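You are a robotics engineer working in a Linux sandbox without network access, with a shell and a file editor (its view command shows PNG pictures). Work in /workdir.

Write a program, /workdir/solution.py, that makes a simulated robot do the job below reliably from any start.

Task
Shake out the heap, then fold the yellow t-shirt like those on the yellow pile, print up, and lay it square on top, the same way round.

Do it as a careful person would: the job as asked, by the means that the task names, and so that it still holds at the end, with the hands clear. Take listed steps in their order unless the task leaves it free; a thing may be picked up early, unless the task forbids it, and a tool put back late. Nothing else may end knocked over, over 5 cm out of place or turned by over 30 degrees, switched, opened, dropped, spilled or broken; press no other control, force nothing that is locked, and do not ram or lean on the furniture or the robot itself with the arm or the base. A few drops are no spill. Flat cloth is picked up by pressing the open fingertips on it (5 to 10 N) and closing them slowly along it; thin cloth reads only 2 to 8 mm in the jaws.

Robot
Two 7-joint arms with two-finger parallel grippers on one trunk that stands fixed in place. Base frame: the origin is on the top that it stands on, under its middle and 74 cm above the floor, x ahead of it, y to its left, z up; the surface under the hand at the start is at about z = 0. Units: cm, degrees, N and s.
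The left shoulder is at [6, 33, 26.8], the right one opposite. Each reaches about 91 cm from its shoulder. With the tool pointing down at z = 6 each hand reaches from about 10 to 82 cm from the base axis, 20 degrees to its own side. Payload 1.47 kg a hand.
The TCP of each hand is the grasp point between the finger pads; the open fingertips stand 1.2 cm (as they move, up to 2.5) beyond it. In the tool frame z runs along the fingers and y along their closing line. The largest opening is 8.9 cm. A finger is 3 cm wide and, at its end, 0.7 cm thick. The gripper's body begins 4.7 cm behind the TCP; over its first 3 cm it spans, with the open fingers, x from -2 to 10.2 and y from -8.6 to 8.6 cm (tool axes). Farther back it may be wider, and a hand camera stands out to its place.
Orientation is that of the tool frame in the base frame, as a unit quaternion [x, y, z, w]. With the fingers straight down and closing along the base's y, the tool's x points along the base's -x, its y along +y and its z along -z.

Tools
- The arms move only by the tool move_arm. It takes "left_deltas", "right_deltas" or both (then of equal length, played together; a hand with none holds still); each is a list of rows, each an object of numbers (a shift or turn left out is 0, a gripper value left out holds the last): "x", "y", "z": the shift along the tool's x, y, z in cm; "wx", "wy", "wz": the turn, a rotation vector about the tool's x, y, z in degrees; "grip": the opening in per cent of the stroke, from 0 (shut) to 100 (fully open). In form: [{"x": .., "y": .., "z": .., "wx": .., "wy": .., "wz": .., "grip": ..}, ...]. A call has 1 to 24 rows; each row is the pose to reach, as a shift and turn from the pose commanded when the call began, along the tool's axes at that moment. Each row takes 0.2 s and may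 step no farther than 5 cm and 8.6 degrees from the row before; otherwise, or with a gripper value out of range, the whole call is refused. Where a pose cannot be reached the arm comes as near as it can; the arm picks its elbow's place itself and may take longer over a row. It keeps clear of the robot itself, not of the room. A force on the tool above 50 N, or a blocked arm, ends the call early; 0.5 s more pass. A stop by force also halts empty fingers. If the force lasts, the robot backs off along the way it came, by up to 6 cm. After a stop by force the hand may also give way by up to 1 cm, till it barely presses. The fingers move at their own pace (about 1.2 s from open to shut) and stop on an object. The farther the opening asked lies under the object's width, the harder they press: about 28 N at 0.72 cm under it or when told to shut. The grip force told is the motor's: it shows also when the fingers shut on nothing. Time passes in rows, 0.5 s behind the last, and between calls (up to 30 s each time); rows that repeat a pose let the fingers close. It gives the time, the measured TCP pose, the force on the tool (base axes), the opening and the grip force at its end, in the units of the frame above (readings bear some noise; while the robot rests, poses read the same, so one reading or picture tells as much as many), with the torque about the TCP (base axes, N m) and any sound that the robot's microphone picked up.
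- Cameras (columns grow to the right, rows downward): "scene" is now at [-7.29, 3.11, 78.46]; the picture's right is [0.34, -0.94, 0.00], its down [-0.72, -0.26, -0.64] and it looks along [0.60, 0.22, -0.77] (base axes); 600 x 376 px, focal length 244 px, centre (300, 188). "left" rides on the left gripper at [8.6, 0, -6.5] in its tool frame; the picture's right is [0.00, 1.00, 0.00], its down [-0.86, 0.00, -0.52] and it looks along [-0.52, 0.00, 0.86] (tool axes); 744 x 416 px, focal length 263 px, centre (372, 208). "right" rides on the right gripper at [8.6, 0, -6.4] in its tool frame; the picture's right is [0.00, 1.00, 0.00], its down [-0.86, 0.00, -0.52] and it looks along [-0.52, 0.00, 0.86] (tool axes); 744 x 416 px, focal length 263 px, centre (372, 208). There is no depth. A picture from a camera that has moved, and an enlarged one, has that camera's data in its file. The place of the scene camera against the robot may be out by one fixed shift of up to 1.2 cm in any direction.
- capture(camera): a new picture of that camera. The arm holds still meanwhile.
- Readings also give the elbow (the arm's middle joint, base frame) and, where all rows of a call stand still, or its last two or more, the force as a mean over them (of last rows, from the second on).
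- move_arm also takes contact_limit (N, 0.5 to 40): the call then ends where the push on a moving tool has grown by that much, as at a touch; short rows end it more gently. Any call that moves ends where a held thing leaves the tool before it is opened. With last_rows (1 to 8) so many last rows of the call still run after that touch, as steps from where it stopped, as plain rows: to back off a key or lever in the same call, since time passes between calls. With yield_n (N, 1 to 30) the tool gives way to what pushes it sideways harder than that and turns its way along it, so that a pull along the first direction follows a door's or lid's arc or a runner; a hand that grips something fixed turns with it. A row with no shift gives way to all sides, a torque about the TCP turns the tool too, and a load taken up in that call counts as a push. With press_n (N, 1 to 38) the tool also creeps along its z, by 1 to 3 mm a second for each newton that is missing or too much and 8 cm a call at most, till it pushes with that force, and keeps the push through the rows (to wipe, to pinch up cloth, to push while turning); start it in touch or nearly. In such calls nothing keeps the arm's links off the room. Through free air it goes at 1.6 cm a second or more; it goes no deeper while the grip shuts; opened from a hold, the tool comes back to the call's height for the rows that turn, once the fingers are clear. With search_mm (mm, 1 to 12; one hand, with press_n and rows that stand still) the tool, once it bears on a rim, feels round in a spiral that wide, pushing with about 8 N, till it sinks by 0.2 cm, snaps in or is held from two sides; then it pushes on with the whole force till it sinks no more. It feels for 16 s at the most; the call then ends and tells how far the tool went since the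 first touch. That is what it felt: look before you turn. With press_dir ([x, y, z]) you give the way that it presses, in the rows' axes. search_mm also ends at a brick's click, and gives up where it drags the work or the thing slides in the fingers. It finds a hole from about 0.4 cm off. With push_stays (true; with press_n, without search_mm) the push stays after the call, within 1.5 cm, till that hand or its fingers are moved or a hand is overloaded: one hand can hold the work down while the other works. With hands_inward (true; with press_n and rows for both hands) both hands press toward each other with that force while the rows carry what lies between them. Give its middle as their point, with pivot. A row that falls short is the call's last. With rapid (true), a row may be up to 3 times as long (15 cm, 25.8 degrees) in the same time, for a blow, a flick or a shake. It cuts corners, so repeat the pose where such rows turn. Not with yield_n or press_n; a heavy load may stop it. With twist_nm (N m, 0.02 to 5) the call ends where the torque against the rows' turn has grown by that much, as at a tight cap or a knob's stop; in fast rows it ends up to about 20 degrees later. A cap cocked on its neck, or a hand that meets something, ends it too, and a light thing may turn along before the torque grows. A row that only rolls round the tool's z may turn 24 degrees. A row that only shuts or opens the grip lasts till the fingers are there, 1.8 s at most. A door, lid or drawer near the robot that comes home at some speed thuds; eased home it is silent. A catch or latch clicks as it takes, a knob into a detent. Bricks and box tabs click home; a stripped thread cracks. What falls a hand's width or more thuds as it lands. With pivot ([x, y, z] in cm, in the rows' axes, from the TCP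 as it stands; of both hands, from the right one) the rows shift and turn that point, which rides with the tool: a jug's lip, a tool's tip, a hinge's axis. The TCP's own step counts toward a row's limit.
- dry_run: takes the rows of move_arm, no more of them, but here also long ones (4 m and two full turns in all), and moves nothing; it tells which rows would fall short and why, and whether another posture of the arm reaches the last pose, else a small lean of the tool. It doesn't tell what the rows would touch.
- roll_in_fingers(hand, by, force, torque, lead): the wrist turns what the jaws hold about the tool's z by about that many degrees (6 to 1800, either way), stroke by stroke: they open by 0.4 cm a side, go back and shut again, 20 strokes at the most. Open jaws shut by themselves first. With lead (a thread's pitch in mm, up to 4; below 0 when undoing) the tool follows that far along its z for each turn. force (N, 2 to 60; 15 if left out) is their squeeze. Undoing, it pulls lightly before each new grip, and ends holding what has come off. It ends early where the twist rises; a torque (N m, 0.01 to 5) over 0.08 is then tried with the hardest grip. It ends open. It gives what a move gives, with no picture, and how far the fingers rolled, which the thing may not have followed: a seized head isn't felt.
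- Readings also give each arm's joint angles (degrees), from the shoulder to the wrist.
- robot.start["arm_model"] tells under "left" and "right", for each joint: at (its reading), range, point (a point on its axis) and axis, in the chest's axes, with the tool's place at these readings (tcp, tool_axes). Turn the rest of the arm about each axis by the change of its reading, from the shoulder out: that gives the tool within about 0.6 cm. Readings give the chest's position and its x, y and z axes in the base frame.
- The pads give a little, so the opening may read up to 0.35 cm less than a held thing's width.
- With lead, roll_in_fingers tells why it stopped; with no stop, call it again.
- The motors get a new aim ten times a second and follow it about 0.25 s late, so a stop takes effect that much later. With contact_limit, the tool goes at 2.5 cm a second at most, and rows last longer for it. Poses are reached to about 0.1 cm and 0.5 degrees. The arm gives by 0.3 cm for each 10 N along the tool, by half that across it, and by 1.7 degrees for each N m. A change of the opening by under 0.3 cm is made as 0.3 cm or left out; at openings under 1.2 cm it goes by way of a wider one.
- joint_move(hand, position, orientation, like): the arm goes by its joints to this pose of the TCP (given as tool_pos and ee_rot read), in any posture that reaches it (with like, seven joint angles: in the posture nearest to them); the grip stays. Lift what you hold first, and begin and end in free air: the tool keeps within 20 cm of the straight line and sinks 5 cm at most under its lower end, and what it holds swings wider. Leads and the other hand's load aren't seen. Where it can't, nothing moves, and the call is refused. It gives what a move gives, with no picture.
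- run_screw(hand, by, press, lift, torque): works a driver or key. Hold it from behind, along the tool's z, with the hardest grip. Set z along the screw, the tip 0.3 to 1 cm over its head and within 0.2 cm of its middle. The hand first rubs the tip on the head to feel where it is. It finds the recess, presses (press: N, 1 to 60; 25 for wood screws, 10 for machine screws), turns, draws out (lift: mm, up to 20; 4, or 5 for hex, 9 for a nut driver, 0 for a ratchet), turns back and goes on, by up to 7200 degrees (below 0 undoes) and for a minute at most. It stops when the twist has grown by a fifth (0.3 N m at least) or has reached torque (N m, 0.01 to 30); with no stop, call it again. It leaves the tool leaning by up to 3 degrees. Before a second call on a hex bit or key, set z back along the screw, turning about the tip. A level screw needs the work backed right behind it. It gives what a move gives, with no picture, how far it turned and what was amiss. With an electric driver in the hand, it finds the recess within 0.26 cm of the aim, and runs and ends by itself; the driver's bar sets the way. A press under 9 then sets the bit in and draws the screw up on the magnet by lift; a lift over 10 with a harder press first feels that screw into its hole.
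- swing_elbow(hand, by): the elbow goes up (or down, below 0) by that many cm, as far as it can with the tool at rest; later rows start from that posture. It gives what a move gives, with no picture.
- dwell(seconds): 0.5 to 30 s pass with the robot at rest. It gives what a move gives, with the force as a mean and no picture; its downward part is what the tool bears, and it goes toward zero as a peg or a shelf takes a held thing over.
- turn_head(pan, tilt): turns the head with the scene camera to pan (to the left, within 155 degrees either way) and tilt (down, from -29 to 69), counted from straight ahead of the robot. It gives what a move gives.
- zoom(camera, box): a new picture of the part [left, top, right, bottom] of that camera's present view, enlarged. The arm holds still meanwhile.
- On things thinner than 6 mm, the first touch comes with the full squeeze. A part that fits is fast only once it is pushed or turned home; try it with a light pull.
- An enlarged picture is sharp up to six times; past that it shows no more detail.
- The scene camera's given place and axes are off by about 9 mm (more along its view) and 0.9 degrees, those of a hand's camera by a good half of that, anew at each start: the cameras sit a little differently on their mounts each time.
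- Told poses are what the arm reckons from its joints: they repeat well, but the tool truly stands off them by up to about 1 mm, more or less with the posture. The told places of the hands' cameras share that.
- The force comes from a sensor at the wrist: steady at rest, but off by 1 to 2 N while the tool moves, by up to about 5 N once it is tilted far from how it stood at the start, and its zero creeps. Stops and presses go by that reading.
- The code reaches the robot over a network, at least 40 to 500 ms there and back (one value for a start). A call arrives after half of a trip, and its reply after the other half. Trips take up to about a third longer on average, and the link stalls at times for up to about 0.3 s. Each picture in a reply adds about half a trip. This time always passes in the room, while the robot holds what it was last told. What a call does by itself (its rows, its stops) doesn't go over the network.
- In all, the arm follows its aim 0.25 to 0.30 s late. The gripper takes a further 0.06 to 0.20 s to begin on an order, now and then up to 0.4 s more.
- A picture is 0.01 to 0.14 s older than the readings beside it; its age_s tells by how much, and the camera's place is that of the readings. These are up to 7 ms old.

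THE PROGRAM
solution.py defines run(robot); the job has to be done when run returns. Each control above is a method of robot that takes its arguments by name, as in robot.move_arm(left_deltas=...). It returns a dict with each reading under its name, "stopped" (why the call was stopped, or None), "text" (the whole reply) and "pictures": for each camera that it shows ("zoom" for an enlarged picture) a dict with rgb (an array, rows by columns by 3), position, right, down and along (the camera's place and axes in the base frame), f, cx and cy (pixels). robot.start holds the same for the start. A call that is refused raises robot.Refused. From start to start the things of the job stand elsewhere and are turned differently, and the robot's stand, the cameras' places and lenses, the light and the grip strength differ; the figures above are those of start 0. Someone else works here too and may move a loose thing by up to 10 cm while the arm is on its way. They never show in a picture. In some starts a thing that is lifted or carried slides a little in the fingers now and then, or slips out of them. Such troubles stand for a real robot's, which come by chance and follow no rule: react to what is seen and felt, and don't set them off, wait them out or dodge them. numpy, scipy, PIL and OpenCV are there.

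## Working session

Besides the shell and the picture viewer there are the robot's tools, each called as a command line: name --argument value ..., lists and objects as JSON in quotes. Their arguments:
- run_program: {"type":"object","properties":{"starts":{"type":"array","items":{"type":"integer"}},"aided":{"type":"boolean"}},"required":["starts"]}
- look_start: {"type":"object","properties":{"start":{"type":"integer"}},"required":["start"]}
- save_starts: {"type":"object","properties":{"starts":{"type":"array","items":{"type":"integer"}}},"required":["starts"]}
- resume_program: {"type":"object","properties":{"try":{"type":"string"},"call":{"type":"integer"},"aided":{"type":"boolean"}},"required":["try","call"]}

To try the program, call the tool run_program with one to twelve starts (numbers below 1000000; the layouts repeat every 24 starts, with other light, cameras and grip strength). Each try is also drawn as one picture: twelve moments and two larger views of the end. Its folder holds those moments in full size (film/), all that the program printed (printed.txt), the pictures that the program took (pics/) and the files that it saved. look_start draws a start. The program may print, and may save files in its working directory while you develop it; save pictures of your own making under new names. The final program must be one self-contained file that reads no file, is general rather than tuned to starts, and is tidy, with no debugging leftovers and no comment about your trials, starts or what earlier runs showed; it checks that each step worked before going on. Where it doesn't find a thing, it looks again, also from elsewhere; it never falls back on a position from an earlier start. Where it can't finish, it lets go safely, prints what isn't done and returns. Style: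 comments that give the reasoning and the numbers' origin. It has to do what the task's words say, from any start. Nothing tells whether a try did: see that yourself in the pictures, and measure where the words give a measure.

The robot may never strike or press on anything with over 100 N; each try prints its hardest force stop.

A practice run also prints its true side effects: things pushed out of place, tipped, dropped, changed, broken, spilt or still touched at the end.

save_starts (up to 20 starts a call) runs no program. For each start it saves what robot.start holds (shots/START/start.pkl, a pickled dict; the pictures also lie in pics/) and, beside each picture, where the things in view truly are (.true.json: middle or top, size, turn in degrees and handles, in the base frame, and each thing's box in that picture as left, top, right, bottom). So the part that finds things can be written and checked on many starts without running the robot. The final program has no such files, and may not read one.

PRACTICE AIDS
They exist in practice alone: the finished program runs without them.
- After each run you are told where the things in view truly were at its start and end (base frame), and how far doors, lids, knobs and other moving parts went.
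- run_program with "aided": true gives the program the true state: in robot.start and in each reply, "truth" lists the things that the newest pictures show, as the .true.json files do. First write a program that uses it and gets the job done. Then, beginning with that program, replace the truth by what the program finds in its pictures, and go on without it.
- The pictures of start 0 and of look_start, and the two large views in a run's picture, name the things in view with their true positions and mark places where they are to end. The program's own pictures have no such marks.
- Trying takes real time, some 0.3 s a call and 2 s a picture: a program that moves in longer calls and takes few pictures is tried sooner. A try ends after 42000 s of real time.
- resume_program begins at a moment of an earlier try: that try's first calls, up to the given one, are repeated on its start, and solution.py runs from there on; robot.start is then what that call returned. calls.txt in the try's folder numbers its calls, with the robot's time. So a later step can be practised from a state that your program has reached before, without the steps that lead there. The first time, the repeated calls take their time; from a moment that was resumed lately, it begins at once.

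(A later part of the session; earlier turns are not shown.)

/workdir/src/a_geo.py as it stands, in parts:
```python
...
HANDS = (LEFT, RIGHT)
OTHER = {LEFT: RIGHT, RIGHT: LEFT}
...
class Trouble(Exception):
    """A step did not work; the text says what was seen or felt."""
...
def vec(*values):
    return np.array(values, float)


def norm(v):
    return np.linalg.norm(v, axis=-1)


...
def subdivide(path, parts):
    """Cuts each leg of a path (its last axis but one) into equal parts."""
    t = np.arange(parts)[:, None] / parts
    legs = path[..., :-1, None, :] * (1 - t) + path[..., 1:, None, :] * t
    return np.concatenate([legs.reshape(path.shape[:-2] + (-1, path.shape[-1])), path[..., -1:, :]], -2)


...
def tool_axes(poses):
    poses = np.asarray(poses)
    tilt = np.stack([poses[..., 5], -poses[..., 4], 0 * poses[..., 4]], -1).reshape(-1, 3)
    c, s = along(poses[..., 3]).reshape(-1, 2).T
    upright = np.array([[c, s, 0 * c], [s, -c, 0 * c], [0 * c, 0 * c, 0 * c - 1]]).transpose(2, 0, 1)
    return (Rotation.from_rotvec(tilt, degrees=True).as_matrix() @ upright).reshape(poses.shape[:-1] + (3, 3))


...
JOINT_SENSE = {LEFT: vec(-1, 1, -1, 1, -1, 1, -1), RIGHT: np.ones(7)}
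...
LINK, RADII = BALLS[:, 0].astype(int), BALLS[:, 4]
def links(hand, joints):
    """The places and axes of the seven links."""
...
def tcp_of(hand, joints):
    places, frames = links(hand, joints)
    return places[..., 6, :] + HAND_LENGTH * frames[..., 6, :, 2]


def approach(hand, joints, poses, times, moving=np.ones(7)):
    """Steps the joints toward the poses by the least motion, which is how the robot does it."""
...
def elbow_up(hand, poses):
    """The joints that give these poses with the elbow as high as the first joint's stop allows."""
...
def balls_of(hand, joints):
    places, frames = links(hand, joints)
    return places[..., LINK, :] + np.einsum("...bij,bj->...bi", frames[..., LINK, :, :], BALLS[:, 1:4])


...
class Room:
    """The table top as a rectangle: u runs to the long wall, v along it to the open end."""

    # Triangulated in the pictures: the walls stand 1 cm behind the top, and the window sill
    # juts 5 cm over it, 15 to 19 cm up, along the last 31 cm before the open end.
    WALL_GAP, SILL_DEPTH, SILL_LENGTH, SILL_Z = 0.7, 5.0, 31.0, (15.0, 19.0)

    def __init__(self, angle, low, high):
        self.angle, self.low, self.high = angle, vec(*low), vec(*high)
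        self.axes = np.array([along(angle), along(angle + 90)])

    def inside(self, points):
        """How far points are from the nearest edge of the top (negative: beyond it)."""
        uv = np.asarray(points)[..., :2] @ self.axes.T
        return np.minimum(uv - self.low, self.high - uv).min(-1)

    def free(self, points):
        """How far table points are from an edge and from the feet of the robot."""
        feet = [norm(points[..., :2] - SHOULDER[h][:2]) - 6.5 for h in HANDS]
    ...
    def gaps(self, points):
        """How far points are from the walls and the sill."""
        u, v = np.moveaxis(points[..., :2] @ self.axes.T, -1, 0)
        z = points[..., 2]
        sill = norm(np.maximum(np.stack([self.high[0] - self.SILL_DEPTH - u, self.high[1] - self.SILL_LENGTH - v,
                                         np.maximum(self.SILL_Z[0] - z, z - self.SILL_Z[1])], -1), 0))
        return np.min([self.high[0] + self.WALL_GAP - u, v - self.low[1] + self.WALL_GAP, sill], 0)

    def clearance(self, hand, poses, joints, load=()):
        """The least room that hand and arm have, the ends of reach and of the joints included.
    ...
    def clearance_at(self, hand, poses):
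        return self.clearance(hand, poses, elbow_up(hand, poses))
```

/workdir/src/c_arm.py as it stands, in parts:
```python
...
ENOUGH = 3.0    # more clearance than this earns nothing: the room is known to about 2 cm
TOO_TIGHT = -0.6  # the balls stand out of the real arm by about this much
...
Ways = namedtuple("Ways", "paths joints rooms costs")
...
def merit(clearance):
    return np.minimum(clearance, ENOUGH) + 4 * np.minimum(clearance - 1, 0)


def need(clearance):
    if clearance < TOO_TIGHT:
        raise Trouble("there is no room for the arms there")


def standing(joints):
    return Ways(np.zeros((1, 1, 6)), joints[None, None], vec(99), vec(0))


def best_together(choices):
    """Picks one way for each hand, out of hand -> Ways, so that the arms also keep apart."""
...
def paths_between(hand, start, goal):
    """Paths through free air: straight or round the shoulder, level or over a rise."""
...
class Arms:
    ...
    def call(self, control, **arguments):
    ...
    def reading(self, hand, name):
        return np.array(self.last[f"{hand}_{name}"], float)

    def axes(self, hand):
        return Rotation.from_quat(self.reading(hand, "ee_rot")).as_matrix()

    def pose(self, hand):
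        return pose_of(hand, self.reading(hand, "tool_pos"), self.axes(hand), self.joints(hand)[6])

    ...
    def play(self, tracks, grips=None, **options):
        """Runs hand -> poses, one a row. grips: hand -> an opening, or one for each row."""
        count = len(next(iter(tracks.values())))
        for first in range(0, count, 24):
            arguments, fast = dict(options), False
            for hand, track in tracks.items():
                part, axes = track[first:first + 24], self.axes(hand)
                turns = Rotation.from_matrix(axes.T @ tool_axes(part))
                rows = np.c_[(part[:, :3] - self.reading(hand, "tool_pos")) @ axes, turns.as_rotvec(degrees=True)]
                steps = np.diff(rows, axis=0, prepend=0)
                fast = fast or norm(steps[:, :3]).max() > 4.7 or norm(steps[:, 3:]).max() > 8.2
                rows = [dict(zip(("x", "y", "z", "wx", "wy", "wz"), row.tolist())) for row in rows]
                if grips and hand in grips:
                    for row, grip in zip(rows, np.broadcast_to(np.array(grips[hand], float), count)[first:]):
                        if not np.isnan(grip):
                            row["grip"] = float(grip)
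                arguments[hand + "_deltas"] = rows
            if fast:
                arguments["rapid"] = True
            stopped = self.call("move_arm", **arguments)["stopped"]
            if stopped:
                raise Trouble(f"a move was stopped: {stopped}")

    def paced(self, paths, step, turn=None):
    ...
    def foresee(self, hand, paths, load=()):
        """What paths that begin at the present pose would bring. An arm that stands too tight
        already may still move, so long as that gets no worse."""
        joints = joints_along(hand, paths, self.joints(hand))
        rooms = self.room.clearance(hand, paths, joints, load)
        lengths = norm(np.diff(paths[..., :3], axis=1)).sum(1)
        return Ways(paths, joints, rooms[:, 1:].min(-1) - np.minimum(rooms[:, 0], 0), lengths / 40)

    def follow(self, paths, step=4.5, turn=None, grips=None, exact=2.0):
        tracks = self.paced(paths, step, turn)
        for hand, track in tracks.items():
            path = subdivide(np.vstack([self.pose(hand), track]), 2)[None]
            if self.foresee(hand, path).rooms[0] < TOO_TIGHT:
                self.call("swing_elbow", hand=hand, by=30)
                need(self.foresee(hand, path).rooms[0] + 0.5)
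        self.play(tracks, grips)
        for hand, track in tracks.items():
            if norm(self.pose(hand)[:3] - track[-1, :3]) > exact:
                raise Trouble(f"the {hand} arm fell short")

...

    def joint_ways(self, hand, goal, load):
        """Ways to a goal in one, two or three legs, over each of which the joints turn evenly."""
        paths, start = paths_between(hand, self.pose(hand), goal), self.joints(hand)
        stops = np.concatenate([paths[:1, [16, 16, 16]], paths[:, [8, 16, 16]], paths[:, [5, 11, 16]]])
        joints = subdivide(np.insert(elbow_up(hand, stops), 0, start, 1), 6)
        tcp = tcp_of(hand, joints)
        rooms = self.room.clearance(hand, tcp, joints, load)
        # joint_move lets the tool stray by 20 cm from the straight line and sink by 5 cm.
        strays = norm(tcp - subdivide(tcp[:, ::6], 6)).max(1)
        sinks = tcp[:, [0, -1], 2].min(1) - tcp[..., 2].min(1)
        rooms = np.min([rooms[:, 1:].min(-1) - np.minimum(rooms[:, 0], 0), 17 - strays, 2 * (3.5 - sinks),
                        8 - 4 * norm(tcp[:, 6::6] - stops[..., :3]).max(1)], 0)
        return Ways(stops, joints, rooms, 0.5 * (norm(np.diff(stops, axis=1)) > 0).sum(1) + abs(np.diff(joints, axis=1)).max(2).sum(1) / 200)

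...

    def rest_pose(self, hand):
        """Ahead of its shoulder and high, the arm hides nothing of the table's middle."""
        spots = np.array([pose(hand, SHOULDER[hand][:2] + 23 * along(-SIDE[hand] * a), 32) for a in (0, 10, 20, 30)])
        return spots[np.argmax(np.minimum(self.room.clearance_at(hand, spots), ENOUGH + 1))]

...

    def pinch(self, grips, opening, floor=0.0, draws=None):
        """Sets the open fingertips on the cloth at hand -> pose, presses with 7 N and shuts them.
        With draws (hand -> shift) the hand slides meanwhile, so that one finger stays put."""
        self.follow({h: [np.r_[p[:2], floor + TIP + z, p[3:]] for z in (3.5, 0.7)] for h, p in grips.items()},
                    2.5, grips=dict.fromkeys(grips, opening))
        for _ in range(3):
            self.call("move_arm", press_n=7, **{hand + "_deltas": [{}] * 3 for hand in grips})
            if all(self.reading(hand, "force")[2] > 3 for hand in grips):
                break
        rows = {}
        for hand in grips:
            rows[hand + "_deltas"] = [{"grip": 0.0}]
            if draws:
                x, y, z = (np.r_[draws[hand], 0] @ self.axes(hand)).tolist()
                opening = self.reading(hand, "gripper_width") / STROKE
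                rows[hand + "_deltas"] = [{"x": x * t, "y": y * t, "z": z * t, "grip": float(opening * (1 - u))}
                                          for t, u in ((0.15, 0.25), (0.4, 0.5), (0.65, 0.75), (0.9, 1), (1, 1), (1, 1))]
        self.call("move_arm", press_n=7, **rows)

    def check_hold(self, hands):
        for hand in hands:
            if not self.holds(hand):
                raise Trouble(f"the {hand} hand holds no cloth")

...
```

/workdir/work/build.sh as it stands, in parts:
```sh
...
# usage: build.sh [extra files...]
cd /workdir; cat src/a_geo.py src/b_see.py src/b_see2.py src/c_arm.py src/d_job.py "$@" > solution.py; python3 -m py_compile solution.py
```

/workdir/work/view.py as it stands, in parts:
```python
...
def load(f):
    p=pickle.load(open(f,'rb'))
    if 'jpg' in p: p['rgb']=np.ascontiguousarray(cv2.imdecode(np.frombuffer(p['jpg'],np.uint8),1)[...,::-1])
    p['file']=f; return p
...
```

```bash
cd /workdir && python3 - <<'EOF'
s=open('src/a_geo.py').read()
s=s.replace('''    # Triangulated in the pictures: the walls stand 1 cm behind the top, and the window sill
    # juts 5 cm over it, 15 to 19 cm up, along the last 31 cm before the open end.
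    WALL_GAP, SILL_DEPTH, SILL_LENGTH, SILL_Z = 0.7, 5.0, 31.0, (15.0, 19.0)

    def __init__(self, angle, low, high):
        self.angle, self.low, self.high = angle, vec(*low), vec(*high)
''','''    # Triangulated in the pictures: the walls stand 1 cm behind the top, and the window sill
    # juts 5 cm over it, 15 to 19 cm up, along the last 31 cm before the open end.
    WALL_GAP, SILL_DEPTH, SILL_LENGTH, SILL_Z = 1.0, 5.0, 31.0, (15.0, 19.0)

    def __init__(self, angle, low, high):
        self.angle, self.low, self.high = angle, vec(*low), vec(*high)
        self.doubt = 1.0  # how much nearer than measured the walls may be
''')
s=s.replace("v - self.low[1] + self.WALL_GAP, sill], 0)","v - self.low[1] + self.WALL_GAP, sill + self.WALL_GAP], 0) - self.doubt")
open('src/a_geo.py','w').write(s)

s=open('src/c_arm.py').read()
s=s.replace('''            stopped = self.call("move_arm", **arguments)["stopped"]
            if stopped:
                raise Trouble(f"a move was stopped: {stopped}")
''','''            self.check_stop(self.call("move_arm", **arguments))

    def check_stop(self, reply):
        """Any stop but for a slip means that something stands nearer than it was seen."""
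        if reply["stopped"]:
            if "left the tool" not in reply["stopped"]:
                self.room.doubt = min(self.room.doubt + 1, 3)
            raise Trouble(f"a move was stopped: {reply['stopped']}")
''')
a=s.index("    def joint_ways(self"); b=s.index("    def rest_pose(self")
s=s[:a]+'''    def raise_elbow(self, hand, slack):
        lack = links(hand, elbow_up(hand, self.pose(hand)))[0][3, 2] - self.reading(hand, "elbow")[2]
        if lack > slack:
            self.check_stop(self.call("swing_elbow", hand=hand, by=float(lack)))

    def as_they_stand(self):
        return {hand: standing(self.joints(hand)) for hand in HANDS}

    def row_plan(self, goals, load):
        """Rows for all hands at once. They serve only where no elbow wanders sideways."""
        choices = self.as_they_stand()
        for hand, goal in goals.items():
            ways, posture = self.foresee(hand, paths_between(hand, self.pose(hand), goal), load), elbow_up(hand, goal)
            wander = norm(links(hand, ways.joints[:, -1])[0][:, 3] - links(hand, posture)[0][3])
            wound = abs(ways.joints[:, -1] - posture).max(-1)
            choices[hand] = ways._replace(rooms=np.where((wander < 10) & (wound < 50), ways.rooms, -9))
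        return best_together(choices)

    def joint_ways(self, hand, goal):
        """Ways to a goal in one, two or three legs, over each of which the joints turn evenly."""
        paths, start = paths_between(hand, self.pose(hand), goal), self.joints(hand)
        stops = np.concatenate([paths[:1, [16, 16, 16]], paths[:, [8, 16, 16]], paths[:, [5, 11, 16]]])
        joints = subdivide(np.insert(elbow_up(hand, stops), 0, start, 1), 6)
        tcp = tcp_of(hand, joints)
        rooms = self.room.clearance(hand, tcp, joints)
        # joint_move lets the tool stray by 20 cm from the straight line and sink by 5 cm.
        strays = norm(tcp - subdivide(tcp[:, ::6], 6)).max(1)
        sinks = tcp[:, [0, -1], 2].min(1) - tcp[..., 2].min(1)
        rooms = np.min([rooms[:, 1:].min(-1) - np.minimum(rooms[:, 0], 0), 17 - strays, 2 * (3.5 - sinks),
                        8 - 4 * norm(tcp[:, 6::6] - stops[..., :3]).max(1)], 0)
        legs = (norm(np.diff(stops, axis=1)) > 0).sum(1)
        return Ways(stops, joints, rooms, legs / 2 + abs(np.diff(joints, axis=1)).max(2).sum(1) / 200)

    def joint_plan(self, goals):
        """Joint moves for one hand after the other: their room, and their (hand, pose) stops."""
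        ways, plans = {hand: self.joint_ways(hand, goal) for hand, goal in goals.items()}, []
        for order in permutations(goals):
            now, rooms, stops = self.as_they_stand(), [], []
            for hand in order:
                plan = best_together({**now, hand: ways[hand]})
                now[hand], poses = standing(elbow_up(hand, goals[hand])), plan.paths[hand]
                rooms.append(plan.room)
                stops += [(hand, stop) for stop in poses[np.r_[True, norm(np.diff(poses, axis=0)) > 0]]]
            plans.append((min(rooms), stops))
        return max(plans, key=lambda plan: plan[0])

    def joint_move(self, hand, goal):
        """False if the robot finds no way there."""
        try:
            reply = self.call("joint_move", hand=hand, position=goal[:3].tolist(),
                              orientation=Rotation.from_matrix(tool_axes(goal)).as_quat().tolist(),
                              like=(elbow_up(hand, goal) * JOINT_SENSE[hand]).tolist())
        except Trouble:
            return False
        self.check_stop(reply)
        return norm(self.pose(hand)[:3] - goal[:3]) < 2

    def thread_plan(self, hand, goal, load):
        """For tight places: bends the stock paths at random, round by round, and keeps the best.
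        The elbow may wander here, so its swing back up at the end is counted in."""
        random, paths = np.random.default_rng(0), paths_between(hand, self.pose(hand), goal)
        bumps = np.maximum(1 - abs(np.linspace(0, 5, paths.shape[1])[:, None] - np.arange(1, 5)), 0)
        other = balls_of(OTHER[hand], self.joints(OTHER[hand]))
        for spread in (1.0, 1.0, 0.8, 0.6, 0.45, 0.3, 0.2, 0.0):
            ways = self.foresee(hand, paths, load)
            lack = elbow_up(hand, goal) - ways.joints[:, -1:]
            swing = approach(hand, ways.joints[:, -1:] + lack * vec(0.25, 0.5, 0.75)[:, None], goal, 2)
            apart = norm(balls_of(hand, ways.joints[:, 1::2])[..., None, :] - other) - RADII[:, None] - RADII
            rooms = np.min([ways.rooms, self.room.clearance(hand, goal, swing).min(-1), apart.min((1, 2, 3)),
                            paths[..., 2].min(-1) - paths[:, [0, -1], 2].min(-1) + ENOUGH], 0)
            turning = norm(np.diff(paths[..., 3:], axis=1)).sum(1) + abs(lack).max((1, 2))
            best = np.argsort(ways.costs + turning / 150 - merit(rooms))[:6]
            if not spread:
                return rooms[best[0]], paths[best[0]]
            bends = spread * bumps @ (random.normal(size=(60, 4, 6)) * (3, 3, 4, 15, 7, 7))
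            paths = np.r_[paths[best], np.repeat(paths[best], 10, 0) + bends]

    def glide(self, paths, clear, load):
        """Fast rows cut corners, so they need room, and would swing a load."""
        step, turn = (4.0, 12.0) if load else (float(np.clip(3 * clear, 4.5, 10)), 20.0)
        self.follow({hand: path[1:] for hand, path in paths.items()}, step, turn)

    def travel(self, goals, load=()):
        """Takes one hand or both through free air to their goals, ending with the elbows up, as
        all plans count on that: by plain rows, else by the joints, else by threading a way."""
        for hand in goals:
            self.raise_elbow(hand, 12)
        there = {hand: standing(elbow_up(hand, goal)) for hand, goal in goals.items()}
        wanted = min(2.0, best_together({**self.as_they_stand(), **there}).room - 0.5,
                     *(self.room.clearance_at(hand, goal) - 0.5 for hand, goal in goals.items()))
        wanted, rows = max(wanted, TOO_TIGHT), self.row_plan(goals, load)
        clear, stops = self.joint_plan(goals) if rows.room < ENOUGH and not load else (-99, [])
        if rows.room >= max(min(clear - 0.5, ENOUGH), wanted):
            self.glide({hand: rows.paths[hand] for hand in goals}, rows.room, load)
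        elif clear < wanted or not all(self.joint_move(*stop) for stop in stops):
            for hand in sorted(goals, key=lambda h: -best_together({**self.as_they_stand(), h: there[h]}).room):
                if norm(self.pose(hand) - goals[hand]) > 2:
                    clear, path = self.thread_plan(hand, goals[hand], load)
                    need(clear)
                    self.glide({hand: path}, clear, load)
                    self.raise_elbow(hand, 3)

'''+s[b:]
a=s.index("        rows = {}\n        for hand in grips:"); b=s.index("    def check_hold")
s=s[:a]+'''        rows = {}
        for hand in grips:
            x, y, z = (np.r_[draws[hand], 0] @ self.axes(hand)).tolist()
            rows[hand + "_deltas"] = [{"x": x * t, "y": y * t, "z": z * t, "grip": opening * (1.0 - shut)}
                                      for t, shut in ((0.15, 0.25), (0.4, 0.5), (0.65, 0.75), (0.9, 1), (1, 1), (1, 1))]
        self.call("move_arm", press_n=7, **rows)

'''+s[b:]
s=s.replace('''    def pinch(self, grips, opening, floor=0.0, draws=None):''','''    def pinch(self, grips, opening, floor, draws):''').replace("With draws (hand -> shift) the hand slides meanwhile, so that one finger stays put.","Meanwhile each hand slides by its draw, which can keep one finger in its place.")
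s=s.replace('''                self.call("swing_elbow", hand=hand, by=30)
''','''                self.raise_elbow(hand, 1)
''')
open('src/c_arm.py','w').write(s)
EOF
grep -h -A1 "press_n': 7} [LR] 3" runs/014_*/log.txt | grep "press_n': 7} [LR] 6" | grep -o " w [0-9.]*" | sort | uniq -c
```

```text
      1  w 0.0
      2  w 0.2
      6  w 0.3
     11  w 0.4
      3  w 0.5
      8  w 0.6
      1  w 0.7
      1  w 0.8
```

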